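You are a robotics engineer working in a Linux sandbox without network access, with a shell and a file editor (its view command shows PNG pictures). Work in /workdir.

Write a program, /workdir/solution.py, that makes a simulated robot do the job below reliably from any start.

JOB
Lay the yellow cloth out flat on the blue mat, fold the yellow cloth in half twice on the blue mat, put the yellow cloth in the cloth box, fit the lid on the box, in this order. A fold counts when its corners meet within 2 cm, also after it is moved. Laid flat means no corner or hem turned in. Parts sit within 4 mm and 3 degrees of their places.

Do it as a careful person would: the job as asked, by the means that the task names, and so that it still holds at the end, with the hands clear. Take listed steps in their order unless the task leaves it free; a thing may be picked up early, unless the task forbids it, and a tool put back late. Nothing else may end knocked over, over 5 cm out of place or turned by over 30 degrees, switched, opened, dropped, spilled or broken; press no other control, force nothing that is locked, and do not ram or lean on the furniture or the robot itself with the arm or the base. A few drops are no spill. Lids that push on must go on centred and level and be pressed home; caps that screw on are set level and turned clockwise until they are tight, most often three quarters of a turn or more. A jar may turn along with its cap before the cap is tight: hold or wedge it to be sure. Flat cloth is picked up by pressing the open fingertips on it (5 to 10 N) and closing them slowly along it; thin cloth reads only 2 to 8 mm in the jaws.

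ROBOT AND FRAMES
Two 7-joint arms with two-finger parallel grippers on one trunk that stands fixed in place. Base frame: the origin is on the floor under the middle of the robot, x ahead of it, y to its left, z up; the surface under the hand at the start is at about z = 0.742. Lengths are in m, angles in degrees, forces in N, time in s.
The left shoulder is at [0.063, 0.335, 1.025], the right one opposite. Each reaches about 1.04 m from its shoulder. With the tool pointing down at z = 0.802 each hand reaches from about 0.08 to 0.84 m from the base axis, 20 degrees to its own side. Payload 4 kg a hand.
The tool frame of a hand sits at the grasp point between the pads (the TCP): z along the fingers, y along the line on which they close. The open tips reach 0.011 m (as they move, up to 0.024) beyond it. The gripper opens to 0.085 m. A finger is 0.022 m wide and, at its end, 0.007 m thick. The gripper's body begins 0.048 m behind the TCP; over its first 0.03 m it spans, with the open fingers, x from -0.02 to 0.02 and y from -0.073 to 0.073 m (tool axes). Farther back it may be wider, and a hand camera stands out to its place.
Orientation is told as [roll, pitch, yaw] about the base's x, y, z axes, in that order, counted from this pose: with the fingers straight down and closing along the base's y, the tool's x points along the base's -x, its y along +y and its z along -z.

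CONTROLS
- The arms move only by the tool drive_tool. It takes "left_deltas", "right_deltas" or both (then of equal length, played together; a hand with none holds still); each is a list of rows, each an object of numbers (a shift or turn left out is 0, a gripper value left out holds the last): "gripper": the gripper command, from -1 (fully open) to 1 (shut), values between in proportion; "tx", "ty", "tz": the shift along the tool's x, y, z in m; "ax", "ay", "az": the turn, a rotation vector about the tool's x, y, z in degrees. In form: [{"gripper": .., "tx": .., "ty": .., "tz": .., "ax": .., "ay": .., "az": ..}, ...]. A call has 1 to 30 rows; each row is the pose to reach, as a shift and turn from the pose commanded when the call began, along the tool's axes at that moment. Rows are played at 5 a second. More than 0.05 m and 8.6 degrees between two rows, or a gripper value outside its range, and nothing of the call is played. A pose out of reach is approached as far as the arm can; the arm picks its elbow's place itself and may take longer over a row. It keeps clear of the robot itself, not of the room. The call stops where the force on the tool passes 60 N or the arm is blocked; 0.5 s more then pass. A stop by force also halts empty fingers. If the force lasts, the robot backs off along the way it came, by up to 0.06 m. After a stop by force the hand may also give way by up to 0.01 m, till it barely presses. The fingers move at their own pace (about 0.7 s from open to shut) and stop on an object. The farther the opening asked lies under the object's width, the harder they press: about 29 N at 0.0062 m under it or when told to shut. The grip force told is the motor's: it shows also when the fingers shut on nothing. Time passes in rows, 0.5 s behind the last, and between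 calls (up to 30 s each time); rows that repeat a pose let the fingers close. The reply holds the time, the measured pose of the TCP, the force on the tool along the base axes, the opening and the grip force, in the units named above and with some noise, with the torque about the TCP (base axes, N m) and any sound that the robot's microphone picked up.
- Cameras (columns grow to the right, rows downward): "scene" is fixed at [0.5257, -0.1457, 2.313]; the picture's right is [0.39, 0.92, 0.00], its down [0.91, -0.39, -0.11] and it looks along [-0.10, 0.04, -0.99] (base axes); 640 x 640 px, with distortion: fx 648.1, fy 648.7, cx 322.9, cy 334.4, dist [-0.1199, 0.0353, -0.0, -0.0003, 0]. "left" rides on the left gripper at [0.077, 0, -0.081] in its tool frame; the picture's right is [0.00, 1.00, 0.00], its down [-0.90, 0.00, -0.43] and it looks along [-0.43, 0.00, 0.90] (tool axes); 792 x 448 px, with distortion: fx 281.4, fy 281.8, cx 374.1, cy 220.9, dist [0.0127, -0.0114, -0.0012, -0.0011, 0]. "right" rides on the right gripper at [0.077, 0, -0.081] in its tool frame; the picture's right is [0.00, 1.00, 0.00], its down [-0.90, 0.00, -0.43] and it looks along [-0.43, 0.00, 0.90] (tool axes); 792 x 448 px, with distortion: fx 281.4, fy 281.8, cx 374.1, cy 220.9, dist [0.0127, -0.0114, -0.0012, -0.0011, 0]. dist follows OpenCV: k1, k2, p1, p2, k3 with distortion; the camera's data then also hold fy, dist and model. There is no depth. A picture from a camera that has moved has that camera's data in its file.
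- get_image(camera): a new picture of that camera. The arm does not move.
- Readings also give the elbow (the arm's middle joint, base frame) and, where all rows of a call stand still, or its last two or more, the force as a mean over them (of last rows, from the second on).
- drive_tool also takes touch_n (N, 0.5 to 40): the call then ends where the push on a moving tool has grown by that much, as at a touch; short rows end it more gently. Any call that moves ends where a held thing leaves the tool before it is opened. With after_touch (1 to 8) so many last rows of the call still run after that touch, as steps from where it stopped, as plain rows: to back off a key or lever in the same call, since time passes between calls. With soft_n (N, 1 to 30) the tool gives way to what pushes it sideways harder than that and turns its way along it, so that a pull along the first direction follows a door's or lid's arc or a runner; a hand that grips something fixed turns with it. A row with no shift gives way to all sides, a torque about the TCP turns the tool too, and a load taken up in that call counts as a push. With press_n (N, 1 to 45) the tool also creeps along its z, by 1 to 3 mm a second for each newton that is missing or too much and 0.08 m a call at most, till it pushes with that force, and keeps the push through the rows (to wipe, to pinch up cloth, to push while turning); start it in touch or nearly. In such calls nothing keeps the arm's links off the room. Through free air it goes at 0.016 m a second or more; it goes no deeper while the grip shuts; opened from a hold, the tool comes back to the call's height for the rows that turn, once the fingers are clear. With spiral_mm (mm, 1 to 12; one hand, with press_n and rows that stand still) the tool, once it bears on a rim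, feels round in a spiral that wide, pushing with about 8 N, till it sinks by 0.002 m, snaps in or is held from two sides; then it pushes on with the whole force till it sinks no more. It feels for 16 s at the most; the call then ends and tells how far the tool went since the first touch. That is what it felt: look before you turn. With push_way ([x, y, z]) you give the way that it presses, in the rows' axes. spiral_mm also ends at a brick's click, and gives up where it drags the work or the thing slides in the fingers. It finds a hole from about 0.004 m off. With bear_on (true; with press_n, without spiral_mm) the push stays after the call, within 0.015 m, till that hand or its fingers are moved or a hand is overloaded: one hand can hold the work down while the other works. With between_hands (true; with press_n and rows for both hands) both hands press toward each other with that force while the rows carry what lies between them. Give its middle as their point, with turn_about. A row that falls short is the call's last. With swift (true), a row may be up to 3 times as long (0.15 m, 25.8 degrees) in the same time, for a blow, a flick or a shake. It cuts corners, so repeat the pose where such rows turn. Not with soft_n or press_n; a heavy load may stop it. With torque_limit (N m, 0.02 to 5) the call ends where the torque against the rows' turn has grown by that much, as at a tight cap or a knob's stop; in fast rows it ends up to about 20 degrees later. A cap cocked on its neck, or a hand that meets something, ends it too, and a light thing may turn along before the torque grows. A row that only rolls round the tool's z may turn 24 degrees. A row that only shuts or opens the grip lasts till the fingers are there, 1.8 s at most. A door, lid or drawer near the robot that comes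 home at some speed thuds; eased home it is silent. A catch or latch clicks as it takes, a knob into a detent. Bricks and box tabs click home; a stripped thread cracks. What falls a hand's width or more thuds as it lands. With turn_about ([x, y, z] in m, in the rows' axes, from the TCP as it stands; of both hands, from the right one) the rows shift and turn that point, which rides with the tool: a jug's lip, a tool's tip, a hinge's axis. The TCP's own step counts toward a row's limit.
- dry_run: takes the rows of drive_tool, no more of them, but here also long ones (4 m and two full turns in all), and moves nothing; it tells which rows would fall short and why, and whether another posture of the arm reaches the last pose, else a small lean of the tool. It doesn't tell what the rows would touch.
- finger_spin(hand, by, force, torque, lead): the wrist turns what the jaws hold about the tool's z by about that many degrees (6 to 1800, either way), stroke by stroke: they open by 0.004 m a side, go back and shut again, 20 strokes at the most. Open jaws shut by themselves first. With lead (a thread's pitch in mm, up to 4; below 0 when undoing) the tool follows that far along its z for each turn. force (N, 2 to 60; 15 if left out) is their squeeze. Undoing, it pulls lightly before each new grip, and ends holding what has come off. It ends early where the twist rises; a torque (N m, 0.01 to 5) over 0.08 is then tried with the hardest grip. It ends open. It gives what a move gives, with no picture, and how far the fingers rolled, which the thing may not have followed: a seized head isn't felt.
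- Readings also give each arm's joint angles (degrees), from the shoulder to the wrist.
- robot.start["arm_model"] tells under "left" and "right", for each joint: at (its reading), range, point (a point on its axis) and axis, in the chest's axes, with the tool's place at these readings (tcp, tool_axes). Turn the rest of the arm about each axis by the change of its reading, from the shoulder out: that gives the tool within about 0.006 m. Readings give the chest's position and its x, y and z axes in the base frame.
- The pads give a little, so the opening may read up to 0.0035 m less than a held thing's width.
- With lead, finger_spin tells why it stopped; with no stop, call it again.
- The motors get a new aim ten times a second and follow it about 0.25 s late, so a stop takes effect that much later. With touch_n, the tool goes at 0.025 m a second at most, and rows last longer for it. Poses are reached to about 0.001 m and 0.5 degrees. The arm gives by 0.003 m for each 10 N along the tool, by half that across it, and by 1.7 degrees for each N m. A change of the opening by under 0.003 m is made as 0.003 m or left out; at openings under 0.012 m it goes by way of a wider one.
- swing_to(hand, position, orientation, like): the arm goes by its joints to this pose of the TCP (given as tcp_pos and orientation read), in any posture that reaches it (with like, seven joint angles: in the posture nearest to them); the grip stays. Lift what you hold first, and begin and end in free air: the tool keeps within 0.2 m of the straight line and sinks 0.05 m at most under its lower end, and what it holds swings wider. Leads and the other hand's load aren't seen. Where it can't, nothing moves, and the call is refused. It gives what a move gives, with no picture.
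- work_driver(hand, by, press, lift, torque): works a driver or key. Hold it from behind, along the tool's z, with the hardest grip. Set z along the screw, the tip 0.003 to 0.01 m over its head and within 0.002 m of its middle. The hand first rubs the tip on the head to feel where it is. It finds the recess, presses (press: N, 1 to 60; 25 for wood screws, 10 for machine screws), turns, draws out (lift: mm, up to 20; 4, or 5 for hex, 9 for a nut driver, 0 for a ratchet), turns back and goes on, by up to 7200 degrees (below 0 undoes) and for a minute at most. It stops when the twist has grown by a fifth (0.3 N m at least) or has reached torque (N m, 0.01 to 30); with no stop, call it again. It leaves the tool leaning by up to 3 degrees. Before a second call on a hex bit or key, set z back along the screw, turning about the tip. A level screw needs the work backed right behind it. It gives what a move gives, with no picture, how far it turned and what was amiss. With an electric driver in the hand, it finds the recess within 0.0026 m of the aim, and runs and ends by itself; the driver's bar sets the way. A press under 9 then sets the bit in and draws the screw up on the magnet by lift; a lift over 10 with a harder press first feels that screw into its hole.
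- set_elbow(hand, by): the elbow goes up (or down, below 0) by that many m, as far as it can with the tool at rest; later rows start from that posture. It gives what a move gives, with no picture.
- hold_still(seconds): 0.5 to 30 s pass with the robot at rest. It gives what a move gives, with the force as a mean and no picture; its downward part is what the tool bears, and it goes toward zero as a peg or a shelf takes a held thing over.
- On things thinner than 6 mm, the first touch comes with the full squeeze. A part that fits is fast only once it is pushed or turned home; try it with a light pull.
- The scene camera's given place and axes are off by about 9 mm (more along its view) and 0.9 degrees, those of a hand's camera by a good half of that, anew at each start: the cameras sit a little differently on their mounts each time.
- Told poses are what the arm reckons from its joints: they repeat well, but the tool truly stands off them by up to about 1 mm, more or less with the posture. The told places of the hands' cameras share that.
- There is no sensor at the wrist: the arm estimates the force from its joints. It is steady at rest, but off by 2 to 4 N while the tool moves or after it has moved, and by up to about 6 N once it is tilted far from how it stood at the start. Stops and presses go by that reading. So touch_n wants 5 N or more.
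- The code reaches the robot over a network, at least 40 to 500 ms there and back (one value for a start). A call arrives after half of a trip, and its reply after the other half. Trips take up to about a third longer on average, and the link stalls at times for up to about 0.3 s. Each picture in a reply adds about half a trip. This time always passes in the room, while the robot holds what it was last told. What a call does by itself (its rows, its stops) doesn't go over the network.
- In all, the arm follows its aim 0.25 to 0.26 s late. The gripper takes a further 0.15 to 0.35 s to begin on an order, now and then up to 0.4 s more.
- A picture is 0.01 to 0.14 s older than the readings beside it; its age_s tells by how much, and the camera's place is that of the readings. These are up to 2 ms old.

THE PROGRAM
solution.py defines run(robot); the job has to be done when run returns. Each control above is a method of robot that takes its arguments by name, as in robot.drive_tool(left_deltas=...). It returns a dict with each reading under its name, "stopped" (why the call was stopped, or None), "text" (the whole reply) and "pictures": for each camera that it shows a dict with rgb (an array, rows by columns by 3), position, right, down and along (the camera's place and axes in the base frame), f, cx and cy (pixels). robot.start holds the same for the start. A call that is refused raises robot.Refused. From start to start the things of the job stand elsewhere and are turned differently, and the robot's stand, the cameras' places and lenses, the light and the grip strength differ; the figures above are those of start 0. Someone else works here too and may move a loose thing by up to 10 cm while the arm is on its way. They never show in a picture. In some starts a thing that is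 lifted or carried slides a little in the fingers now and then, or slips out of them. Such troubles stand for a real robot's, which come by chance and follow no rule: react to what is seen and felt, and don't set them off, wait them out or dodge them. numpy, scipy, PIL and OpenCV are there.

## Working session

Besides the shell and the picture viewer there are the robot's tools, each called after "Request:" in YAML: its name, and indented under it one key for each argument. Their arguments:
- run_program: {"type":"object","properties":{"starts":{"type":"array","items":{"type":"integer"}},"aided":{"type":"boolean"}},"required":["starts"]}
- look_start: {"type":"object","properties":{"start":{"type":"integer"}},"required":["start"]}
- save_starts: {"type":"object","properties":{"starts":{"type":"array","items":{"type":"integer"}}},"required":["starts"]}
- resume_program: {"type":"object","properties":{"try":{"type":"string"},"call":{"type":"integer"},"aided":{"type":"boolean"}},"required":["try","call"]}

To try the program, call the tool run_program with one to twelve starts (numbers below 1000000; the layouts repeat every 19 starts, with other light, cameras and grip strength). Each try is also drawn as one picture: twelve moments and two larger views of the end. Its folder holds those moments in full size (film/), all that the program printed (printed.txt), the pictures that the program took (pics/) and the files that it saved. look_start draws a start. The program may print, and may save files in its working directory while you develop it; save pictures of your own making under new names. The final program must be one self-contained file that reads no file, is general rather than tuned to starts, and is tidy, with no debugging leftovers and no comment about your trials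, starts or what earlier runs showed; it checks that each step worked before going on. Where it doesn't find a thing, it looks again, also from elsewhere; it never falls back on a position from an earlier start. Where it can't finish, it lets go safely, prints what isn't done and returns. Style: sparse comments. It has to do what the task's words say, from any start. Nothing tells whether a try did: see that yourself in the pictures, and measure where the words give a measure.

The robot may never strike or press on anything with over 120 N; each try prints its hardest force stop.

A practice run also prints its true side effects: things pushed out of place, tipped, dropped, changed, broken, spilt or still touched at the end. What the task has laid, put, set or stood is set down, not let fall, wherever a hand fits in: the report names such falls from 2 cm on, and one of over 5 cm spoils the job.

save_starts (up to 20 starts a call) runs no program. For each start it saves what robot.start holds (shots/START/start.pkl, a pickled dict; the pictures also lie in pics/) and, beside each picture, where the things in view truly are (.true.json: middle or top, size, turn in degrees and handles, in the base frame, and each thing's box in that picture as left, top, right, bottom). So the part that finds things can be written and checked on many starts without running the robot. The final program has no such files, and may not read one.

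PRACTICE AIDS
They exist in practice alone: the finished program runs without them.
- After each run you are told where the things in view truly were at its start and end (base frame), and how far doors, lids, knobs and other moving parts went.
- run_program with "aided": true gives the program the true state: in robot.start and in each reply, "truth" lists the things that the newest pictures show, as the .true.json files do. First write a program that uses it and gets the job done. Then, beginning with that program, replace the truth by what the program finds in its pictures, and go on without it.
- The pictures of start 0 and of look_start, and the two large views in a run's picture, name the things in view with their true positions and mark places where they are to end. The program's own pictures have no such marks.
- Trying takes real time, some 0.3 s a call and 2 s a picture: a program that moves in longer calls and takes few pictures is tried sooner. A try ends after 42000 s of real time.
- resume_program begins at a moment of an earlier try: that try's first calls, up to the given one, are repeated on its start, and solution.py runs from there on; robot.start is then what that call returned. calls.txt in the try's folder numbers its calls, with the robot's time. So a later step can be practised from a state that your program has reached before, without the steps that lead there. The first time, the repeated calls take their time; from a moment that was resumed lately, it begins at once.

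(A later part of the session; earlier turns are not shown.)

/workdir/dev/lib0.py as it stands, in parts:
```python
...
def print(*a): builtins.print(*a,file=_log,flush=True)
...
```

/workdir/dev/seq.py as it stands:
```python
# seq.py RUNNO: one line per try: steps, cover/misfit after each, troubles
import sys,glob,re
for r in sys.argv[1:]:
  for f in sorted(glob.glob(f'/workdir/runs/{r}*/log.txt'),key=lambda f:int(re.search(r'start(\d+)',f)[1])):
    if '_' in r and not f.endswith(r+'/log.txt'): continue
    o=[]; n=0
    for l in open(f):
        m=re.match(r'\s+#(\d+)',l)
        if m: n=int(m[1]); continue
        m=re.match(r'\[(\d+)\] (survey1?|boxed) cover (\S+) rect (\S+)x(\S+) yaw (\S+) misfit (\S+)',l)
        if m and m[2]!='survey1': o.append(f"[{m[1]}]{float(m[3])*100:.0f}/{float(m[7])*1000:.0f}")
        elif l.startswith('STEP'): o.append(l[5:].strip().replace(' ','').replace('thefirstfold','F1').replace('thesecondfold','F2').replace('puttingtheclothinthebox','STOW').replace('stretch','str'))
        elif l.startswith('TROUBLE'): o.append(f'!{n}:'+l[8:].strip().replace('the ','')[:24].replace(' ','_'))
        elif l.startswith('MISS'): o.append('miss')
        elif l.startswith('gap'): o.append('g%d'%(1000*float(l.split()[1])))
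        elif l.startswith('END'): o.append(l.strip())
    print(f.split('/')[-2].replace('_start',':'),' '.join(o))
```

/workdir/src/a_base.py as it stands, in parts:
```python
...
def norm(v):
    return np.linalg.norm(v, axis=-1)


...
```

Request:
run_program:
  starts: [3,5,7,10,12,16,18,4,6,11,15,17]
  aided: true

```text
start 3: the program ran to its end; ended at 872 s after 420 calls; force stops 0; side effects: viewport cloth is still touched; picture: runs/064_start3/film.png
truly, at the start (base frame, m): yellow cloth middle [0.557, -0.044, 0.762], its own corners [[0.52, -0.025, 0.743], [0.468, -0.076, 0.762], [0.552, -0.115, 0.748], [0.678, 0.067, 0.744]], 22% lying open; blue mat top [0.593, -0.047, 0.742], turned 173.0 degrees; cloth box top [0.505, -0.383, 0.746], turned -97.0 degrees; box lid middle [0.71, 0.291, 0.761], turned 74.0 degrees; cloth box middle [0.505, -0.383, 0.764], turned -97.0 degrees; short steel stub middle [0.555, 0.608, 0.758], turned -97.0 degrees; flanged steel tube middle [0.574, 0.682, 0.77], turned -97.0 degrees; flanged steel tube middle [0.635, 0.604, 0.77], turned -97.0 degrees; bronze bellows middle [0.578, 0.757, 0.777], turned -97.0 degrees; bronze bellows middle [0.654, 0.677, 0.777], turned -97.0 degrees; flanged steel tube middle [0.658, 0.752, 0.77], turned -97.0 degrees; small copper blank middle [0.736, 0.573, 0.77], turned -7.0 degrees; small copper blank middle [0.741, 0.617, 0.77], turned -7.0 degrees; large steel blank middle [0.746, 0.661, 0.777], turned -7.0 degrees; large steel blank middle [0.752, 0.704, 0.777], turned -7.0 degrees; blank holder middle [0.748, 0.661, 0.754], turned -97.0 degrees
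truly, at the end (base frame, m): yellow cloth middle [0.553, -0.002, 0.848], its own corners [[0.564, 0.177, 0.766], [0.566, 0.17, 0.771], [0.561, -0.171, 0.773], [0.54, -0.175, 0.766]], 8% lying open; blue mat top [0.593, -0.047, 0.742], turned 173.0 degrees; cloth box top [0.505, -0.383, 0.746], turned -97.0 degrees; box lid middle [0.566, 0.391, 0.761], turned 83.0 degrees; cloth box middle [0.505, -0.383, 0.764], turned -97.0 degrees
^^^^^^^^^^^^^^
RuntimeError: call limit

start 5: the program ran to its end; ended at 497 s after 236 calls; force stops 0; side effects: none; picture: runs/064_start5/film.png
truly, at the start (base frame, m): yellow cloth middle [0.586, 0.03, 0.761], its own corners [[0.542, 0.056, 0.743], [0.5, -0.036, 0.754], [0.602, -0.052, 0.743], [0.661, 0.177, 0.743]], 33% lying open; blue mat top [0.526, 0.081, 0.742], turned -173.0 degrees; cloth box top [0.521, -0.266, 0.746], turned -83.0 degrees; box lid middle [0.477, 0.416, 0.761], turned -56.0 degrees; cloth box middle [0.521, -0.266, 0.764], turned -83.0 degrees
truly, at the end (base frame, m): yellow cloth middle [0.356, 0.063, 0.752], its own corners [[0.415, -0.043, 0.746], [0.278, 0.257, 0.743], [0.527, 0.125, 0.743], [0.341, -0.066, 0.746]], 43% lying open; blue mat top [0.526, 0.081, 0.742], turned -173.0 degrees; cloth box top [0.521, -0.266, 0.746], turned -83.0 degrees; box lid middle [0.394, 0.499, 0.761], turned -83.0 degrees; cloth box middle [0.521, -0.266, 0.764], turned -83.0 degrees
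path>.Trouble: the left hand fell short

start 7: the program ran to its end; ended at 930 s after 420 calls; force stops 0; side effects: viewport cloth is still touched; picture: runs/064_start7/film.png
truly, at the start (base frame, m): yellow cloth middle [0.402, -0.094, 0.76], its own corners [[0.37, -0.073, 0.743], [0.302, -0.135, 0.757], [0.418, -0.166, 0.743], [0.466, 0.047, 0.743]], 29% lying open; blue mat top [0.456, -0.074, 0.742], turned -177.0 degrees; cloth box top [0.43, -0.42, 0.746], turned -87.0 degrees; box lid middle [0.505, 0.264, 0.761], turned 142.0 degrees; cloth box middle [0.43, -0.42, 0.764], turned -87.0 degrees
truly, at the end (base frame, m): yellow cloth middle [0.309, -0.085, 0.752], its own corners [[0.397, -0.215, 0.746], [0.474, -0.01, 0.744], [0.218, 0.113, 0.749], [0.334, -0.14, 0.745]], 48% lying open; blue mat top [0.456, -0.074, 0.742], turned -177.0 degrees; cloth box top [0.43, -0.42, 0.746], turned -87.0 degrees; box lid middle [0.35, 0.351, 0.761], turned -177.0 degrees; cloth box middle [0.43, -0.42, 0.764], turned -87.0 degrees
^^^^^^^^^^^^^^
RuntimeError: call limit

start 10: the program ran to its end; ended at 864 s after 420 calls; force stops 0; side effects: viewport cloth is still touched; picture: runs/064_start10/film.png
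truly, at the start (base frame, m): yellow cloth middle [0.454, 0.008, 0.759], its own corners [[0.424, 0.048, 0.742], [0.358, -0.033, 0.751], [0.498, -0.059, 0.747], [0.517, 0.138, 0.746]], 31% lying open; blue mat top [0.461, -0.048, 0.742], turned -176.0 degrees; cloth box top [0.436, -0.394, 0.746], turned -86.0 degrees; box lid middle [0.404, 0.31, 0.761], turned -125.0 degrees; cloth box middle [0.436, -0.394, 0.764], turned -86.0 degrees
truly, at the end (base frame, m): yellow cloth middle [0.367, 0.025, 0.751], its own corners [[0.287, 0.245, 0.753], [0.458, -0.013, 0.768], [0.469, -0.094, 0.748], [0.436, -0.047, 0.79]], 27% lying open; blue mat top [0.461, -0.048, 0.742], turned -176.0 degrees; cloth box top [0.436, -0.397, 0.746], turned -86.0 degrees; box lid middle [0.354, 0.377, 0.761], turned -86.0 degrees; cloth box middle [0.436, -0.397, 0.764], turned -86.0 degrees; short steel stub middle [0.304, 0.59, 0.758], turned -86.0 degrees; flanged steel tube middle [0.384, 0.6, 0.77], turned -86.0 degrees; small copper blank middle [0.488, 0.588, 0.77], turned 4.0 degrees
^^^^^^^^^^^^^^
RuntimeError: call limit

start 12: the program ran to its end; ended at 919 s after 420 calls; force stops 0; side effects: viewport cloth is still touched; picture: runs/064_start12/film.png
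truly, at the start (base frame, m): yellow cloth middle [0.636, 0.013, 0.762], its own corners [[0.592, 0.039, 0.743], [0.527, -0.019, 0.751], [0.628, -0.054, 0.743], [0.736, 0.151, 0.743]], 27% lying open; blue mat top [0.575, 0.044, 0.742], turned 178.0 degrees; cloth box top [0.514, -0.298, 0.746], turned -92.0 degrees; box lid middle [0.633, 0.344, 0.761], turned 72.0 degrees; cloth box middle [0.514, -0.298, 0.764], turned -92.0 degrees
truly, at the end (base frame, m): yellow cloth middle [0.457, 0.096, 0.75], its own corners [[0.494, 0.008, 0.743], [0.357, 0.273, 0.753], [0.645, 0.142, 0.766], [0.514, -0.074, 0.752]], 56% lying open; blue mat top [0.575, 0.044, 0.742], turned 178.0 degrees; cloth box top [0.514, -0.298, 0.746], turned -92.0 degrees; box lid middle [0.513, 0.479, 0.761], turned 88.0 degrees; cloth box middle [0.514, -0.298, 0.764], turned -92.0 degrees
^^^^^^^^^^^^^^
RuntimeError: call limit

start 16: the program ran to its end; ended at 833 s after 420 calls; force stops 0; side effects: viewport cloth is still touched; picture: runs/064_start16/film.png
truly, at the start (base frame, m): yellow cloth middle [0.583, 0.064, 0.76], its own corners [[0.541, 0.092, 0.743], [0.497, -0.011, 0.768], [0.575, -0.011, 0.743], [0.711, 0.192, 0.743]], 31% lying open; blue mat top [0.609, 0.085, 0.742], turned -177.0 degrees; cloth box top [0.582, -0.261, 0.746], turned -87.0 degrees; box lid middle [0.606, 0.395, 0.761], turned 53.0 degrees; cloth box middle [0.582, -0.261, 0.764], turned -87.0 degrees
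truly, at the end (base frame, m): yellow cloth middle [0.45, 0.227, 0.755], its own corners [[0.575, 0.125, 0.743], [0.542, 0.096, 0.746], [0.464, 0.331, 0.751], [0.444, 0.351, 0.772]], 22% lying open; blue mat top [0.609, 0.085, 0.742], turned -177.0 degrees; cloth box top [0.582, -0.261, 0.746], turned -87.0 degrees; box lid middle [0.506, 0.51, 0.761], turned 94.0 degrees; short steel stub middle [0.455, 0.723, 0.758], turned -87.0 degrees; cloth box middle [0.582, -0.261, 0.764], turned -87.0 degrees; flanged steel tube middle [0.535, 0.733, 0.77], turned -87.0 degrees; small copper blank middle [0.639, 0.721, 0.77], turned 3.0 degrees
^^^^^^^^^^^^^^
RuntimeError: call limit

start 18: the program ran to its end; ended at 199 s after 94 calls; force stops 1, the hardest at 60 N; side effects: none; picture: runs/064_start18/film.png
truly, at the start (base frame, m): yellow cloth middle [0.586, 0.094, 0.761], its own corners [[0.549, 0.105, 0.743], [0.524, 0.006, 0.754], [0.63, 0.02, 0.749], [0.628, 0.256, 0.746]], 23% lying open; blue mat top [0.596, 0.051, 0.742], turned -177.0 degrees; cloth box top [0.569, -0.296, 0.746], turned -87.0 degrees; box lid middle [0.553, 0.419, 0.761], turned -119.0 degrees; cloth box middle [0.569, -0.296, 0.764], turned -87.0 degrees
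truly, at the end (base frame, m): yellow cloth middle [0.507, 0.074, 0.763], its own corners [[0.645, 0.093, 0.744], [0.487, 0.075, 0.742], [0.458, 0.112, 0.743], [0.532, 0.11, 0.756]], 18% lying open; blue mat top [0.596, 0.051, 0.742], turned -177.0 degrees; cloth box top [0.569, -0.296, 0.746], turned -87.0 degrees; box lid middle [0.493, 0.475, 0.761], turned -87.0 degrees; cloth box middle [0.569, -0.296, 0.764], turned -87.0 degrees
 commanded pose is now the measured one

start 4: the program ran to its end; ended at 916 s after 420 calls; force stops 0; side effects: viewport cloth is still touched; picture: runs/064_start4/film.png
truly, at the start (base frame, m): yellow cloth middle [0.494, -0.106, 0.762], its own corners [[0.462, -0.06, 0.744], [0.386, -0.131, 0.75], [0.467, -0.173, 0.743], [0.639, -0.023, 0.743]], 27% lying open; blue mat top [0.572, -0.089, 0.742], turned 177.0 degrees; cloth box top [0.509, -0.431, 0.746], turned -93.0 degrees; box lid middle [0.579, 0.255, 0.761], turned 173.0 degrees; cloth box middle [0.509, -0.431, 0.764], turned -93.0 degrees
truly, at the end (base frame, m): yellow cloth middle [0.532, -0.046, 0.746], its own corners [[0.38, 0.137, 0.751], [0.368, -0.217, 0.743], [0.685, -0.229, 0.743], [0.699, 0.126, 0.743]], 91% lying open; blue mat top [0.572, -0.089, 0.742], turned 177.0 degrees; cloth box top [0.509, -0.431, 0.746], turned -93.0 degrees; box lid middle [0.514, 0.345, 0.761], turned 177.0 degrees; cloth box middle [0.509, -0.431, 0.764], turned -93.0 degrees; small copper blank middle [0.67, 0.54, 0.77], turned -3.0 degrees; flanged steel tube middle [0.567, 0.563, 0.77], turned -93.0 degrees; short steel stub middle [0.487, 0.561, 0.758], turned -93.0 degrees
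^^^^^^^^^^^^^^
RuntimeError: call limit

start 6: the program ran to its end; ended at 895 s after 420 calls; force stops 0; side effects: viewport cloth is still touched; picture: runs/064_start6/film.png
truly, at the start (base frame, m): yellow cloth middle [0.549, 0.107, 0.761], its own corners [[0.512, 0.133, 0.742], [0.448, 0.062, 0.752], [0.546, 0.023, 0.743], [0.656, 0.195, 0.743]], 29% lying open; blue mat top [0.567, 0.136, 0.742], turned -173.0 degrees; cloth box top [0.56, -0.212, 0.746], turned -83.0 degrees; box lid middle [0.563, 0.466, 0.761], turned 149.0 degrees; cloth box middle [0.56, -0.212, 0.764], turned -83.0 degrees
truly, at the end (base frame, m): yellow cloth middle [0.532, 0.193, 0.744], its own corners [[0.361, 0.286, 0.749], [0.359, 0.288, 0.744], [0.573, 0.002, 0.743], [0.575, 0.006, 0.746]], 50% lying open; blue mat top [0.567, 0.136, 0.742], turned -173.0 degrees; cloth box top [0.56, -0.212, 0.746], turned -83.0 degrees; box lid middle [0.441, 0.554, 0.761], turned -174.0 degrees; cloth box middle [0.56, -0.212, 0.764], turned -83.0 degrees; green gauge plug middle [1.031, 0.102, 0.749], turned 7.0 degrees; green gauge plug middle [1.073, 0.107, 0.749], turned 7.0 degrees
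^^^^^^^^^^^^^^
RuntimeError: call limit

start 11: the program ran to its end; ended at 806 s after 420 calls; force stops 0; side effects: viewport cloth is still touched; picture: runs/064_start11/film.png
truly, at the start (base frame, m): yellow cloth middle [0.54, -0.019, 0.762], its own corners [[0.499, -0.015, 0.743], [0.465, -0.084, 0.748], [0.551, -0.105, 0.748], [0.639, 0.129, 0.743]], 26% lying open; blue mat top [0.531, -0.002, 0.742], turned -178.0 degrees; cloth box top [0.498, -0.348, 0.746], turned -88.0 degrees; box lid middle [0.465, 0.425, 0.761], turned -106.0 degrees; cloth box middle [0.498, -0.348, 0.764], turned -88.0 degrees
truly, at the end (base frame, m): yellow cloth middle [0.493, 0.05, 0.745], its own corners [[0.362, 0.189, 0.751], [0.481, -0.14, 0.744], [0.473, -0.148, 0.743], [0.358, 0.186, 0.745]], 48% lying open; blue mat top [0.531, -0.002, 0.742], turned -178.0 degrees; cloth box top [0.498, -0.348, 0.746], turned -88.0 degrees; box lid middle [0.435, 0.424, 0.761], turned -88.0 degrees; cloth box middle [0.498, -0.348, 0.764], turned -88.0 degrees; green gauge plug middle [0.991, -0.07, 0.749], turned 2.0 degrees
^^^^^^^^^^^^^^
RuntimeError: call limit

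start 15: the program ran to its end; ended at 929 s after 420 calls; force stops 0; side effects: viewport cloth is still touched; picture: runs/064_start15/film.png
truly, at the start (base frame, m): yellow cloth middle [0.584, 0.149, 0.761], its own corners [[0.544, 0.167, 0.743], [0.504, 0.07, 0.75], [0.607, 0.08, 0.743], [0.63, 0.296, 0.753]], 30% lying open; blue mat top [0.592, 0.09, 0.742], turned -174.0 degrees; cloth box top [0.582, -0.257, 0.746], turned -84.0 degrees; box lid middle [0.589, 0.398, 0.761], turned 151.0 degrees; cloth box middle [0.582, -0.257, 0.764], turned -84.0 degrees
truly, at the end (base frame, m): yellow cloth middle [0.426, 0.128, 0.729], its own corners [[0.542, 0.248, 0.748], [0.316, 0.197, 0.657], [0.354, -0.058, 0.652], [0.587, -0.012, 0.743]], 60% lying open; blue mat top [0.592, 0.09, 0.742], turned -174.0 degrees; cloth box top [0.582, -0.257, 0.746], turned -84.0 degrees; box lid middle [0.467, 0.512, 0.761], turned -174.0 degrees; cloth box middle [0.582, -0.257, 0.764], turned -84.0 degrees
^^^^^^^^^^^^^^
RuntimeError: call limit

start 17: the program ran to its end; ended at 864 s after 420 calls; force stops 0; side effects: viewport cloth is still touched; picture: runs/064_start17/film.png
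truly, at the start (base frame, m): yellow cloth middle [0.505, -0.055, 0.764], its own corners [[0.456, -0.028, 0.743], [0.415, -0.111, 0.744], [0.534, -0.126, 0.743], [0.62, 0.073, 0.772]], 22% lying open; blue mat top [0.529, -0.013, 0.742], turned -176.0 degrees; cloth box top [0.505, -0.36, 0.746], turned -86.0 degrees; box lid middle [0.519, 0.345, 0.761], turned -169.0 degrees; cloth box middle [0.505, -0.36, 0.764], turned -86.0 degrees
truly, at the end (base frame, m): yellow cloth middle [0.498, 0.035, 1.047], its own corners [[0.45, 0.155, 0.934], [0.578, -0.129, 1.006], [0.497, -0.116, 0.966], [0.405, 0.18, 1.031]], 20% lying open; blue mat top [0.529, -0.013, 0.742], turned -176.0 degrees; cloth box top [0.505, -0.36, 0.746], turned -86.0 degrees; box lid middle [0.423, 0.413, 0.761], turned -178.0 degrees
^^^^^^^^^^^^^^
RuntimeError: call limit
```

```bash
cd /workdir; python3 dev/seq.py 064; python3 dev/f2.py 064; for s in 5 18; do tail -32 runs/064_start$s/log.txt | grep -av '\^\^\|~~' | cut -c1-230; done
```

```text
064:3 !25:lid_is_no_longer_where_i [47]22/75 open miss g376 [90]50/180 edge31 g302 [112]81/22 edge34 g303 [133]72/3 draw [142]101/6 F1 [159]51/8 F2 [192]26/11 STOW [214]26/7 packed [220]24/7 [231]32/68 open g344 [265]73/43 edge33 g308 [286]72/13 draw [295]101/6 F1 [312]51/10 F2 !333:right_hand_has_lost_clot [342]22/66 open g331 [379]57/72 edge30 g307 [400]70/15 draw [409]101/5 F1
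064:4 [38]25/81 open miss g280 [80]62/76 edge30 g302 [101]68/17 draw [110]99/6 F1 [127]49/10 F2 [153]26/10 STOW [175]27/12 packed [181]25/12 [192]25/114 open g400 [227]36/116 edge33 g268 [249]25/128 hem31 g323 [271]52/86 edge26 g178 [291]58/43 open g274 [325]32/85 open g314 [361]52/115 hem28 g238 [381]78/43 edge33 g303 [402]66/10 draw [411]99/7 F1
064:5 [38]31/64 open g354 [74]52/147 edge29 g268 [96]59/13 draw [105]98/13 F1 [123]50/13 F2 [156]26/8 STOW [178]26/8 packed [184]24/12 [195]38/83 open g279 [229]42/119 hem22 !230:right_hand_fell_short
064:6 !40:lid_is_no_longer_where_i [47]27/47 open g268 [81]66/18 draw [90]100/10 F1 [107]51/9 F2 [134]26/12 STOW [156]27/13 packed [162]24/8 [173]46/113 edge22 g282 [195]76/58 edge33 g306 [217]71/6 draw [226]101/6 F1 [243]51/6 F2 [284]26/10 STOW [306]25/11 packed [312]25/9 [323]33/69 open g276 [359]70/31 edge32 g307 [380]69/20 draw [389]100/7 F1 [406]51/15 F2
064:7 [38]27/71 open g245 [75]66/21 hem29 g268 [96]66/22 draw [105]99/6 F1 [122]51/10 F2 [169]26/13 STOW [191]26/13 packed [197]25/11 [208]30/42 edge33 g405 [232]51/131 hem32 g314 [254]72/32 edge34 g300 [275]66/31 draw [284]100/7 F1 [301]51/7 F2 [335]26/7 STOW [358]25/5 packed [364]24/8 [377]29/49 open g268 [413]47/134 edge29
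064:10 [38]29/62 open g355 [74]64/108 edge29 g251 [97]63/13 draw [106]100/8 F1 [123]51/5 F2 [158]25/7 STOW [180]26/6 packed [186]24/6 [197]14/31 open [218]14/31 open !236:cloth_is_no_longer_where [245]24/57 open g236 [281]30/80 open g320 [317]60/108 hem32 miss g275 [346]55/35 edge32 g280 [369]64/10 draw [378]90/12 edge32 g295 [400]59/13 open
064:11 [38]25/70 open g365 [73]45/120 hem28 !74:cloth_is_no_longer_where [83]45/120 hem28 g279 [105]57/79 edge31 g278 [130]57/13 open g323 [164]59/130 hem27 g232 [184]81/25 str [193]81/18 str [202]78/20 edge35 g304 [223]69/14 draw [232]99/7 F1 [249]51/11 F2 [282]25/9 STOW [305]25/10 packed [311]24/7 [322]30/113 hem28 g250 [344]56/101 hem27 g182 [364]64/65 edge30 g279 [387]71/15 draw [396]100/6 F1 [413]50/17 F2
064:12 !25:lid_is_no_longer_where_i [47]27/66 open g271 [81]54/55 edge28 g239 [102]78/24 edge31 g304 [123]69/7 draw [132]99/6 F1 [149]50/10 F2 [182]25/8 STOW [204]24/17 packed [210]26/16 [221]22/55 edge23 g248 [244]26/61 open g263 [279]48/99 open g234 [311]39/93 edge27 g215 [331]67/40 hem29 g220 [350]58/34 edge26 g256 [375]46/84 open g274 [410]59/126 hem29
064:15 [38]28/72 open g320 [73]72/53 draw [82]74/52 edge35 g303 [103]70/11 draw [112]101/5 F1 [129]51/15 F2 [156]26/11 STOW [180]26/13 packed [186]24/10 [197]34/56 hem23 g329 [219]63/107 hem28 g220 [238]72/30 edge30 g303 [259]70/11 draw [268]100/7 F1 [285]51/6 F2 [318]25/12 STOW [341]27/26 [347]24/26 [358]29/73 hem25 g191 [377]35/59 open g259 [412]59/15 edge31
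064:16 [38]30/82 open g364 [72]45/154 edge29 g253 [94]62/27 draw [103]93/80 edge35 g305 [124]72/9 draw [133]101/6 F1 [150]51/7 F2 [184]26/11 STOW [206]27/9 packed [212]27/16 [223]26/42 open g326 [258]60/170 edge33 g304 [280]71/13 draw [289]100/6 F1 [306]51/9 F2 [340]26/13 STOW [362]27/15 packed [368]27/17 [379]37/94 hem34 g291 [401]30/94 open
064:17 [38]23/86 open g231 [70]34/62 edge31 g312 [93]63/62 edge29 g264 [116]57/11 edge27 g235 [135]62/46 edge29 g284 [158]59/37 open g340 [192]68/63 edge32 g290 [215]68/11 draw [224]100/6 F1 [241]51/6 F2 miss [279]27/25 open g276 [314]48/23 edge28 g245 [335]70/9 draw [344]100/7 F1 [361]51/9 F2 !390:stopped_in_row_26_(right [396]27/29 open
064:18 [38]22/60 open g233 [71]56/43 hem20 miss !91:stopped_in_row_6_(right_
10 [123]H 2-1(-3 2 2) 3-0(-4 1 1) [158]Q 2(-1 -10 1) 0(0 4 3) 1(-3 2 3) 3(3 4 5) G14 [180]BOX 2(-1 -5 6) 1(-2 1 8) 0(0 2 9) 3(3 2 10) G9
    [186]Q 2(-1 -5 6) 1(-2 1 8) 0(0 2 9) 3(3 2 10) G9
11 [249]H 3-0(6 4 0) 2-1(3 5 -1) [282]Q 0(-1 -11 1) 1(4 6 2) 3(1 0 2) 2(-5 6 3) G18 [305]BOX 0(-2 -5 6) 3(0 0 6) 1(4 2 10) 2(-2 3 10) G10
    [311]Q 0(-3 -5 6) 3(0 0 6) 1(5 2 10) 2(-2 3 10) G10 [413]H 2-1(7 -4 0) 3-0(3 -2 -3)
12 [149]H 2-1(5 -1 0) 3-0(6 1 0) [182]Q 1(0 -8 1) 2(4 3 1) 0(1 4 2) 3(-6 1 2) G11 [204]BOX 1(0 -2 5) 2(4 2 5) 3(-2 0 7) 0(-2 -1 8) G7
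    [210]Q 1(1 -2 5) 2(3 2 5) 3(-2 0 7) 0(-2 -1 8) G7
15 [129]H 2-1(4 -1 0) 3-0(2 2 -1) [156]Q 1(3 -6 1) 2(2 1 2) 3(-9 2 3) 0(4 3 5) G13 [180]BOX 1(1 -1 5) 2(1 5 5) 3(-3 7 9) 0(1 -11 10) G18
    [186]Q 1(1 -1 5) 2(1 5 5) 3(-3 7 9) 0(1 -11 10) G18 [285]H 3-0(-9 4 0) 2-1(-8 3 1) [318]Q 3(1 -10 1) 0(2 -1 2) 1(-2 8 3) 2(-1 4 5) G18 [341]BOX 2(-19 -28 5) 3(4 1 6) 0(8 12 7) 1(6 14 8) G49
    [347]Q 2(-20 -28 5) 3(4 1 6) 0(8 12 7) 1(6 14 8) G49
16 [150]H 2-1(5 -1 -8) 3-0(8 1 -2) [184]Q 1(2 -9 0) 2(-5 3 1) 3(-8 2 4) 0(11 4 6) G18 [206]BOX 1(6 -6 4) 2(-2 5 5) 3(-6 4 9) 0(2 -3 12) G16
    [212]Q 1(6 -6 4) 2(-2 5 5) 3(-6 4 9) 0(2 -3 12) G16 [306]H 1-0(9 0 0) 3-2(-7 -10 0) [340]Q 0(-10 -11 1) 1(-3 7 1) 2(1 3 4) 3(13 1 4) G25 [362]BOX 0(-11 -3 5) 1(-4 13 5) 2(1 -3 10) 3(14 -6 10) G26
    [368]Q 0(-11 -3 5) 1(-5 12 5) 2(1 -3 10) 3(14 -6 10) G26
17 [241]H 2-1(5 -5 -4) 3-0(5 0 0) [279]Q 0(-13 -15 1) 1(14 15 1) 2(13 20 1) 3(-15 -19 1) G48 [361]H 2-1(-9 0 1) 3-0(-5 -5 -1) [396]Q 1(-25 -17 1) 2(-1 -8 1) 3(17 1 2) 0(9 24 3) G53
3 [159]H 2-1(-8 1 2) 3-0(-6 -5 0) [192]Q 1(0 3 1) 2(4 -2 1) 0(-11 1 3) 3(8 -1 4) G19 [214]BOX 2(-4 -1 5) 1(-6 2 6) 0(-11 3 7) 3(22 -4 8) G33
    [220]Q 2(-4 -1 5) 1(-6 2 6) 0(-11 3 7) 3(22 -4 8) G33 [312]H 3-2(-7 8 0) 1-0(-10 -7 -3)
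4 [127]H 2-1(1 5 -1) 3-0(9 3 -3) [153]Q 1(6 -3 1) 2(-12 -3 1) 3(-6 2 2) 0(12 4 7) G24 [175]BOX 1(16 6 5) 2(-3 7 5) 3(-1 9 6) 0(-11 -21 10) G38
    [181]Q 1(16 6 5) 2(-3 7 5) 3(-1 9 6) 0(-12 -21 10) G38
5 [123]H 2-1(-1 2 0) 3-0(-3 -14 17) [156]Q 1(-3 6 1) 2(-3 -13 1) 0(-3 8 4) 3(9 -1 20) G25 [178]BOX 1(-4 8 5) 2(-3 -9 5) 0(1 9 9) 3(6 -8 24) G27
    [184]Q 1(-4 8 5) 2(-4 -9 5) 0(1 9 9) 3(6 -8 24) G27
6 [107]H 1-0(4 -4 0) 3-2(-1 -10 -1) [134]Q 0(-10 -15 3) 1(-6 6 4) 2(1 5 4) 3(15 3 4) G30 [156]BOX 0(-6 -2 6) 2(-1 -4 7) 1(-4 14 8) 3(11 -8 8) G26
    [162]Q 0(-6 -2 6) 2(-1 -4 7) 1(-4 14 8) 3(11 -8 8) G26 [243]H 2-1(-6 -2 1) 3-0(-8 -4 6) [284]Q 0(-6 5 1) 1(-1 3 1) 2(2 -12 1) 3(5 4 8) G17 [306]BOX 1(-1 3 5) 2(2 -5 5) 0(-4 2 6) 3(3 -1 12) G9
    [312]Q 1(-1 3 5) 2(2 -5 5) 0(-4 2 6) 3(3 -1 12) G9 [406]H 3-2(-5 2 2) 1-0(1 2 -5)
7 [122]H 2-1(11 -1 0) 3-0(5 0 -1) [169]Q 1(-5 -14 1) 2(6 2 1) 3(-4 8 2) 0(2 4 4) G23 [191]BOX 1(-3 -8 5) 2(5 6 5) 3(1 9 7) 0(-3 -7 10) G17
    [197]Q 1(-3 -8 5) 2(5 6 5) 3(1 9 7) 0(-3 -7 10) G17 [301]H 3-0(-4 5 0) 2-1(-4 0 3) [335]Q 0(3 3 1) 1(-6 5 1) 3(-1 -14 1) 2(5 7 3) G21 [358]BOX 0(3 2 5) 3(0 -4 5) 1(-4 1 6) 2(1 2 9) G7
    [364]Q 0(3 2 5) 3(0 -4 5) 1(-4 1 6) 2(1 2 9) G7
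    #230 t=489.3 l [-0.1529, 0.1333, 0.0859] err 0.0142 yaw 57 F [1.7, 23.2, -1.2] w 0.0831 0.0 q [-12, 29, -47, 123, 31, 41, 57] 
    #230 t=489.3 r [-0.045, 0.0333, 0.0856] err 0.0165 yaw 37 F [-1.4, -23.5, 2.6] w 0.0825 0.0 q [25, 61, -54, 64, 46, 76, 152] 
TROUBLE the right hand fell short
    #231 t=490.2 l [-0.153, 0.133, 0.0862] err 0.0004 yaw 60 F [2.5, 22.8, -1.0] w 0.0831 0.0 q [-12, 28, -47, 123, 31, 41, 57] 
    #232 t=491.0 l [-0.1529, 0.133, 0.0862] err 0.0004 yaw 60 F [2.4, 22.8, -1.0] w 0.0831 0.0 q [-12, 28, -47, 123, 31, 41, 57] 
    #233 t=491.9 r [-0.0447, 0.0338, 0.0861] err 0.0007 yaw 38 F [-1.5, -23.5, 2.4] w 0.0825 0.0 q [24, 60, -54, 64, 46, 75, 152] 
    #234 t=492.8 r [-0.0447, 0.0338, 0.086] err 0.0006 yaw 38 F [-1.5, -23.5, 2.4] w 0.0825 0.0 q [24, 60, -54, 64, 46, 75, 152] 
    #235 t=494.1 l [-0.1529, 0.133, 0.0862] err 0.0004 yaw 60 F [2.5, 22.8, -0.9] w 0.0831 0.0 q [-12, 28, -47, 123, 31, 41, 57] 
    #235 t=494.1 r [-0.0447, 0.0338, 0.086] err 0.0006 yaw 38 F [-1.5, -23.4, 2.4] w 0.0825 0.0 q [24, 60, -54, 64, 46, 75, 152] 
    #236 t=496.6 l [-0.0883, 0.1728, 0.3341] err 0.0191 yaw 0 F [1.6, -0.7, -0.4] w 0.0852 0.0 q [-41, 23, -80, 87, 24, 89, 137] 
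    #236 t=496.6 r [-0.0986, -0.093, 0.3343] err 0.0186 yaw -0 F [-0.2, -0.1, 0.3] w 0.0852 0.1 q [12, 33, -55, 64, 27, 95, 126] 
Traceback (most recent call last):
  File "solution.py", line 1554, in run
    job.pack_cloth(); dbg("STEP packed")
  File "solution.py", line 1510, in pack_cloth
    shape = self.spread(shape)
  File "solution.py", line 1198, in spread
    shape = self.survey()
  File "solution.py", line 849, in survey
    self.travel(places)
  File "solution.py", line 779, in travel
    self.move(**{h: [stage[h] for stage in plan] for h in goals})
  File "solution.py", line 766, in move
    self.arms.move(paths, step)
  File "solution.py", line 305, in move
    raise (Slipped if "left the tool" in stopped else Trouble)(stopped)
<run_path>.Trouble: the left hand fell short

    #90 t=185.8 l [-0.1065, 0.0249, 0.3637] err 0.0912 yaw 135 F [5.0, 3.0, -0.4] w 0.0032 22.9 q [18, 28, -28, 57, 16, 96, 0] stopped in row 2 (left hand): the force on the tool changed by as much as was asked; the commanded pose
    #90 t=185.8 r [0.0427, 0.0641, 0.3685] err 0.0882 yaw -56 F [-6.0, -0.8, 0.8] w 0.0027 23.0 q [27, 51, -38, 20, 24, 90, 86] stopped in row 2 (left hand): the force on the tool changed by as much as was asked; the commanded pos
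    #91 t=187.8 l [-0.0586, 0.0487, 0.3701] err 0.1478 yaw 46 F [0.3, 1.3, 0.5] w 0.0019 22.8 q [6, 29, -35, 56, 14, 92, 37] stopped in row 6 (right hand): the force on the tool passed its limit at 60 N (the readings are from afte
    #91 t=187.8 r [0.0482, 0.0318, 0.3567] err 0.0803 yaw -100 F [-1.7, 0.6, 1.7] w 0.0019 22.7 q [22, 51, -38, 22, 19, 91, 73] stopped in row 6 (right hand): the force on the tool passed its limit at 60 N (the readings are from a
TROUBLE stopped in row 6 (right hand): the force on the tool passed its limit at 60 N (the readings are from after the stop); the commanded pose is now the measured one
    #92 t=191.9 l [-0.1024, 0.0473, 0.0444] err 0.0049 yaw 104 F [-0.4, -1.8, 12.3] w 0.0019 23.0 q [9, 40, -26, 104, 25, 34, 24] 
    #92 t=191.9 r [0.0003, 0.0332, 0.0327] err 0.0080 yaw -71 F [-0.6, 2.1, -10.5] w 0.0019 22.7 q [15, 56, -32, 78, 24, 33, 64] 
    #93 t=195.5 l [-0.1029, 0.0452, 0.0844] err 0.0060 yaw 104 F [-2.8, -3.4, 7.7] w 0.0529 0.1 q [7, 36, -30, 102, 22, 40, 26] 
    #93 t=195.5 r [0.0007, 0.0338, 0.0724] err 0.0081 yaw -71 F [3.3, 5.9, -9.4] w 0.0551 0.1 q [14, 53, -34, 76, 22, 38, 64] 
    #94 t=198.5 l [-0.1151, 0.1399, 0.1449] err 0.1944 yaw 0 F [0.6, -1.3, -13.1] w 0.0759 0.0 q [-7, 46, -48, 81, 27, 82, 91] stopped in row 11 (left hand): the arm was blocked (hand on the other arm); the commanded pose is now t
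    #94 t=198.5 r [-0.0045, 0.0543, 0.1172] err 0.2765 yaw -0 F [3.9, 8.0, -1.6] w 0.0548 0.1 q [13, 52, -38, 71, 19, 45, 66] stopped in row 11 (left hand): the arm was blocked (hand on the other arm); the commanded pose is now th
Traceback (most recent call last):
  File "solution.py", line 1554, in run
    job.pack_cloth(); dbg("STEP packed")
  File "solution.py", line 1510, in pack_cloth
    shape = self.spread(shape)
  File "solution.py", line 1198, in spread
    shape = self.survey()
  File "solution.py", line 849, in survey
    self.travel(places)
  File "solution.py", line 779, in travel
    self.move(**{h: [stage[h] for stage in plan] for h in goals})
  File "solution.py", line 766, in move
    self.arms.move(paths, step)
  File "solution.py", line 305, in move
    raise (Slipped if "left the tool" in stopped else Trouble)(stopped)
<run_path>.Trouble: stopped in row 11 (left hand): the arm was blocked (hand on the other arm); the commanded pose is now the measured one
```

```bash
cd /workdir && cat > dev/f2s.py <<'E'
# f2s.py RUN [starts]: corners through the second fold, as Ua La Lb Ub
import sys,glob,numpy as np,re
ds=[f'/workdir/runs/{sys.argv[1]}_start{s}' for s in sys.argv[2:]] or sorted(glob.glob(f'/workdir/runs/{sys.argv[1]}_*'))
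P=lambda l:np.array([[int(x) for x in m.split()] for m in re.findall(r'\((-?\d+ -?\d+ -?\d+)\)',l)])
gap=lambda k:max(np.linalg.norm(a-b) for a in k for b in k)
for d in ds:
    for part in open(d+'/log.txt').read().split('STEP the second fold')[1:]:
        part=re.split(r'STEP (packed|open|edge|hem)',part)[0]; S={}
        for m in re.finditer(r'^-- (\d+) (\w+) (.*)',part,re.M): S.setdefault(m[2],[]).append((m[1],P(m[3])))
        if 'up' not in S: continue
        k0,k=S['drag'][0][1],S['pinch'][0][1]; o=np.argsort(k[:,1]); mv=S['drag'][-1][1][:,0]*1.01-k0[:,0]
        (La,Ua),(Lb,Ub)=sorted(o[:2],key=lambda i:mv[i]),sorted(o[2:],key=lambda i:mv[i])
        strips=[int(np.median(eval(x) or [0])) for x in re.findall(r'STRIP \[.*?\] (\[.*?\])',part)]
        rel=lambda k,ax:'a(%d %d) b(%d %d)'%(*(k[Ua]-k[La])[ax],*(k[Ub]-k[Lb])[ax])
        stack=lambda k:' '.join('(%d %d)'%tuple((k[i]-k[Lb])[:2]) for i in (Ua,La,Ub))+' G%d'%gap(k)
        print(d.split('start')[1]+':'+S['pinch'][0][0],strips,'H',rel(k0,[0,1]),'pin',rel(k,[0,1]),' '.join(re.findall(r'GRIP \d (.*)',part.split(' up ')[0])))
        print('     up',rel(S['up'][0][1],[0,2]),'z',S['up'][0][1][[La,Lb],2],*(['hang',rel(S['hang'][0][1],[0,2]),S['hang'][0][1][[La,Lb],2]] if 'hang' in S else []),*['| '+n[:3]+' '+stack(k) for n in ('down','top') for _,k in S.get(n,[])])
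E
python3 dev/f2s.py 064
```

```text
10:150 [0, 2, 8] H a(-3 1) b(-4 0) pin a(16 -3) b(3 0) l:4.0/5 r:1.6/37 l:2.9/37
     up a(8 3) b(0 4) z [22 22] hang a(8 3) b(0 5) [27 27] | dow (0 -15) (-2 -3) (4 0) G16 | top (-1 -14) (-3 -3) (3 0) G15 | top (-1 -7) (-2 -1) (3 0) G9
11:274 [0, 7, 8] H a(-6 -4) b(-3 -5) pin a(5 -5) b(12 -5) l:1.6/34 r:1.6/35
     up a(5 1) b(10 2) z [23 23] hang a(4 1) b(10 2) [28 29] | dow (4 -17) (5 -6) (9 2) G19 | top (4 -16) (6 -5) (9 1) G17 | top (0 -8) (3 -3) (7 -1) G10
12:175 [0, 7, 9] H a(-5 2) b(-6 -1) pin a(2 3) b(13 5) l:1.5/31 r:1.5/31
     up a(1 2) b(8 2) z [23 25] hang a(2 1) b(7 2) [28 30] | dow (5 -10) (10 1) (6 3) G13 | top (7 -10) (10 1) (7 2) G12 | top (2 -2) (5 2) (-1 -1) G7
15:149 [0, 13] H a(-4 2) b(-3 -2) pin a(11 1) b(15 2) l:2.0/15 r:2.0/7 r:1.6/39
     up a(8 1) b(13 3) z [23 23] hang a(6 0) b(11 3) [29 29] | dow (10 -11) (9 -2) (13 1) G15 | top (11 -7) (10 0) (13 2) G13 | top (4 -8) (4 -2) (3 -18) G18
15:311 [0, 4, 11] H a(-9 4) b(-8 3) pin a(8 4) b(12 5) l:1.6/39 r:1.2/39
     up a(12 0) b(22 -13) z [29 34] hang a(12 0) b(21 -14) [34 41] | dow (1 -20) (3 -11) (9 3) G24 | top (3 -18) (4 -9) (1 -5) G18 | top (-2 -13) (2 -2) (-26 -42) G49
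16:177 [0, 2, 10] H a(-5 1) b(-8 -2) pin a(4 6) b(18 5) l:2.0/27 r:1.6/26
     up a(15 4) b(18 0) z [20 23] hang a(13 5) b(17 0) [25 30] | dow (14 -13) (6 0) (18 3) G19 | top (11 -11) (4 1) (18 2) G18 | top (12 -10) (5 1) (9 -7) G16
16:333 [0, 6, 12] H a(-10 -1) b(-8 -9) pin a(7 -1) b(15 -7) l:2.0/27 r:1.6/27
     up a(0 3) b(13 4) z [23 23] hang a(-1 3) b(12 5) [28 28] | dow (-4 -13) (5 4) (12 0) G20 | top (-10 -13) (-3 4) (13 -2) G25 | top (-12 -1) (-7 15) (13 -2) G26
17:271 [0, 6, 10] H a(-5 4) b(-6 0) pin a(12 1) b(-1 -1) l:1.4/26 r:0.4/26 r:1.4/26
     up a(10 3) b(4 -3) z [17 54] hang a(11 3) b(4 -4) [21 59] | dow (36 31) (34 37) (3 5) G50
17:387 [0, 2, 10] H a(-10 -1) b(-5 -5) pin a(16 -9) b(5 -9) l:1.4/25 r:0.7/26
     up a(28 -13) b(0 21) z [29  1] hang a(28 -14) b(2 24) [34  3]
3:185 [0, 2, 14] H a(-8 0) b(-6 -5) pin a(17 -4) b(18 -3) l:1.7/31 r:1.7/31
     up a(12 3) b(21 5) z [20 21] hang a(12 3) b(21 4) [25 26] | dow (23 -10) (17 -5) (20 -2) G25 | top (15 -3) (11 2) (19 -3) G19 | top (7 -4) (5 -1) (33 -6) G33
3:331 [3, 15] H a(-8 8) b(10 7) pin a(9 6) b(25 5) l:1.7/31 r:1.3/31
     up a(6 5) b(17 3) z [25 18]
4:146 [0, 9] H a(-1 -5) b(-9 -3) pin a(12 -5) b(3 -3) l:1.5/29 r:1.5/29
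     up a(19 -3) b(16 2) z [25 24] hang a(19 -3) b(16 1) [30 30] | dow (10 -7) (-8 -8) (17 2) G27 | top (11 -5) (-6 -5) (17 2) G24 | top (17 -4) (-2 -2) (-12 -29) G38
5:149 [0, 3, 9] H a(-1 2) b(-3 -15) pin a(18 -5) b(9 -19) l:2.1/26 r:1.5/26
     up a(9 3) b(9 13) z [23 22] hang a(9 4) b(8 15) [27 27] | dow (2 -21) (0 -2) (13 -8) G25 | top (1 -22) (1 -2) (13 -9) G25 | top (-6 -18) (-5 -1) (4 -18) G27
6:127 [0, 8] H a(-5 4) b(-1 -10) pin a(6 4) b(18 -6) l:1.6/30 r:1.6/30
     up a(6 9) b(18 6) z [20 21] hang a(4 9) b(20 6) [26 27] | dow (-6 -22) (-5 0) (14 -1) G29 | top (-9 -21) (-6 1) (14 -1) G30 | top (-5 2) (-3 19) (12 -3) G26
6:277 [0, 0, 6, 13] H a(-6 -2) b(-8 -4) pin a(14 -4) b(11 -6) l:1.6/29 r:1.6/30
     up a(12 2) b(12 4) z [23 24] hang a(12 2) b(11 6) [28 29] | dow (8 -16) (5 -1) (11 1) G18 | top (8 -15) (4 -1) (10 0) G17 | top (6 -7) (3 1) (7 -3) G9
7:161 [0, 0, 4, 7, 10] H a(-12 1) b(-5 0) pin a(1 3) b(12 1) l:1.6/41 r:1.6/42
     up a(-4 7) b(9 6) z [24 23] hang a(-5 7) b(9 6) [29 28] | dow (-1 -23) (9 -6) (5 -5) G23 | top (-1 -23) (10 -6) (6 -5) G23 | top (-3 -17) (5 -3) (-3 -16) G17
7:327 [0, 4, 10] H a(-4 4) b(-4 0) pin a(3 6) b(19 6) l:1.6/41 r:1.6/41
     up a(6 7) b(15 2) z [20 22] hang a(6 6) b(15 2) [26 28] | dow (5 -20) (10 -1) (11 2) G22 | top (5 -19) (9 -1) (11 3) G22 | top (4 -5) (7 1) (5 1) G7
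```

```bash
cd /workdir && ls dev *.md *.txt 2>/dev/null | tr '\n' ' '; wc -l dev/x*.py | tr '\n' ' '; for r in runs/0[345]*; do n=$(grep -a -c "" $r/log.txt 2>/dev/null); echo -n "$(basename $r):$(grep -a '^-- ' $r/log.txt 2>/dev/null| awk '{print $3}' | uniq | head -12 | tr '\n' ',') "; done | tr ' ' '\n' | grep -v ':$' | grep -v '^05[49]\|^031' | cut -c1-160
```

```text
log.txt  dev: arm.py c.sh c_job_old.py clear.py corner.py e1.py e2.py e3.py e4.py e5.py e6.py ears.py ed.py ev.sh f2.py f2s.py f_fold_off16.py folds.py fv.py geo.py grabs.py hems.py k.sh kin.py l2.sh lg.sh lib0.py maps.py mock.py mont.py off.py pick.py picks.py plan.py posture.py qs.py raw.py seq.py sides.py sm.sh snaps.py src_v1 src_v2 src_v3 src_v4 src_v5 src_v6 src_v7 stages.py trails.py x1.py x10.py x11.py x12.py x13.py x14.py x15.py x16.py x17.py x18.py x19.py x2.py x20.py x21.py x22.py x23.py x24.py x25.py x26.py x27.py x28.py x29.py x3.py x4.py x5.py x6.py x7.py x8.py x9.py x9_m3.py zoom.py     9 dev/x1.py    20 dev/x10.py    31 dev/x11.py    12 dev/x12.py     2 dev/x13.py    31 dev/x14.py    31 dev/x15.py    27 dev/x16.py    11 dev/x17.py    17 dev/x18.py    23 dev/x19.py    28 dev/x2.py    14 dev/x20.py    21 dev/x21.py    21 dev/x22.py    12 dev/x23.py    27 dev/x24.py    26 dev/x25.py    27 dev/x26.py    35 dev/x27.py    23 dev/x28.py     9 dev/x29.py    34 dev/x3.py    47 dev/x4.py    48 dev/x5.py    27 dev/x6.py    36 dev/x7.py     9 dev/x8.py    35 dev/x9.py    35 dev/x9_m3.py   728 total 034_start0:pinch,hang,bare,pinch,
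034_start10:pinch,hang,
034_start12:pinch,hang,pinch,hang,bare,pinch,hang,
034_start16:pinch,hang,bare,pinch,hang,
034_start4:pinch,hang,
034_start8:pinch,hang,bare,pinch,hang,
035_start0:pinch,hang,bare,pinch,hang,
035_start2:pinch,hang,bare,pinch,hang,
035_start5:pinch,hang,bare,pinch,hang,gather,boxed,
035_start8:pinch,hang,bare,pinch,hang,gather,boxed,
036_start2:a,b,c,d,
037_start2:a,b0,b,c0,c1,c,
038_start2:a,p0,q0,s0,p1,q1,s1,p2,q2,s2,
039_start2:h0,h1,h2,h3,h4,l,
040_start0:taut,
040_start12:taut,pinch,hang,bare,pinch,bare,pinch,bare,pinch,hang,taut,pinch,
040_start14:taut,pinch,hang,bare,pinch,bare,pinch,bare,pinch,bare,pinch,hang,
040_start16:taut,pinch,hang,taut,pinch,hang,bare,pinch,bare,pinch,bare,pinch,
040_start2:taut,pinch,hang,bare,pinch,bare,pinch,bare,pinch,bare,pinch,taut,
040_start3:taut,
040_start5:taut,
040_start6:taut,pinch,hang,bare,pinch,bare,pinch,bare,pinch,bare,pinch,hang,
040_start7:taut,pinch,hang,
040_start8:taut,
040_start9:taut,
041_start12:drag,bare,pinch,hang,
042_start12:drag,bare,pinch,
044_start12:drag,bare,pinch,
045_start12:drag,bare,pinch,hang,gather,boxed,
046_start12:hang,(-0.2,,(-0.16,,(-0.12,,(-0.09,,(-0.06,,(-0.02,,(0.02,,(0.065,,free,
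047_start12:hang,(-0.17,,(-0.13,,(-0.09,,(-0.03,,(0.01,,(0.05,,(0.095,,free,
048_start12:hang,(-0.18,,(-0.16,,(-0.12,,(-0.06,,(0.0,,(0.065,,free,
049_start12:drag,pinch,hang,gather,boxed,
050_start12:start,None_0.09,None_0.18,0.105_0.18,0.105_0.13,0.075_0.11,0.01_0.055,-0.03_0.02,released,boxed,
051_start12:start,None_0.035,0.19_0.035,0.15_0.08,0.1_0.08,0.06_0.07,0.01_0.055,-0.035_0.02,released,boxed,
052_start12:start,None,0.2,0.15,0.1,0.06,0.02,0.0,-0.03,released,boxed,
053_start12:start,gather,None,0.19,0.15,0.06,-0.02,-0.065,released,boxed,
055_start5:pinch,up,hang,end,
056_start10:seen,pinch,seen,pinch,seen,pinch,
057_start10:seen,pinch,hang,laid,drag,seen,pinch,hang,laid,seen,gather,drawn,
058_start10:0,z0.05,z0.10,z0.15,z0.18,a,apart3,apart5,slack,back,leftup,back,
```

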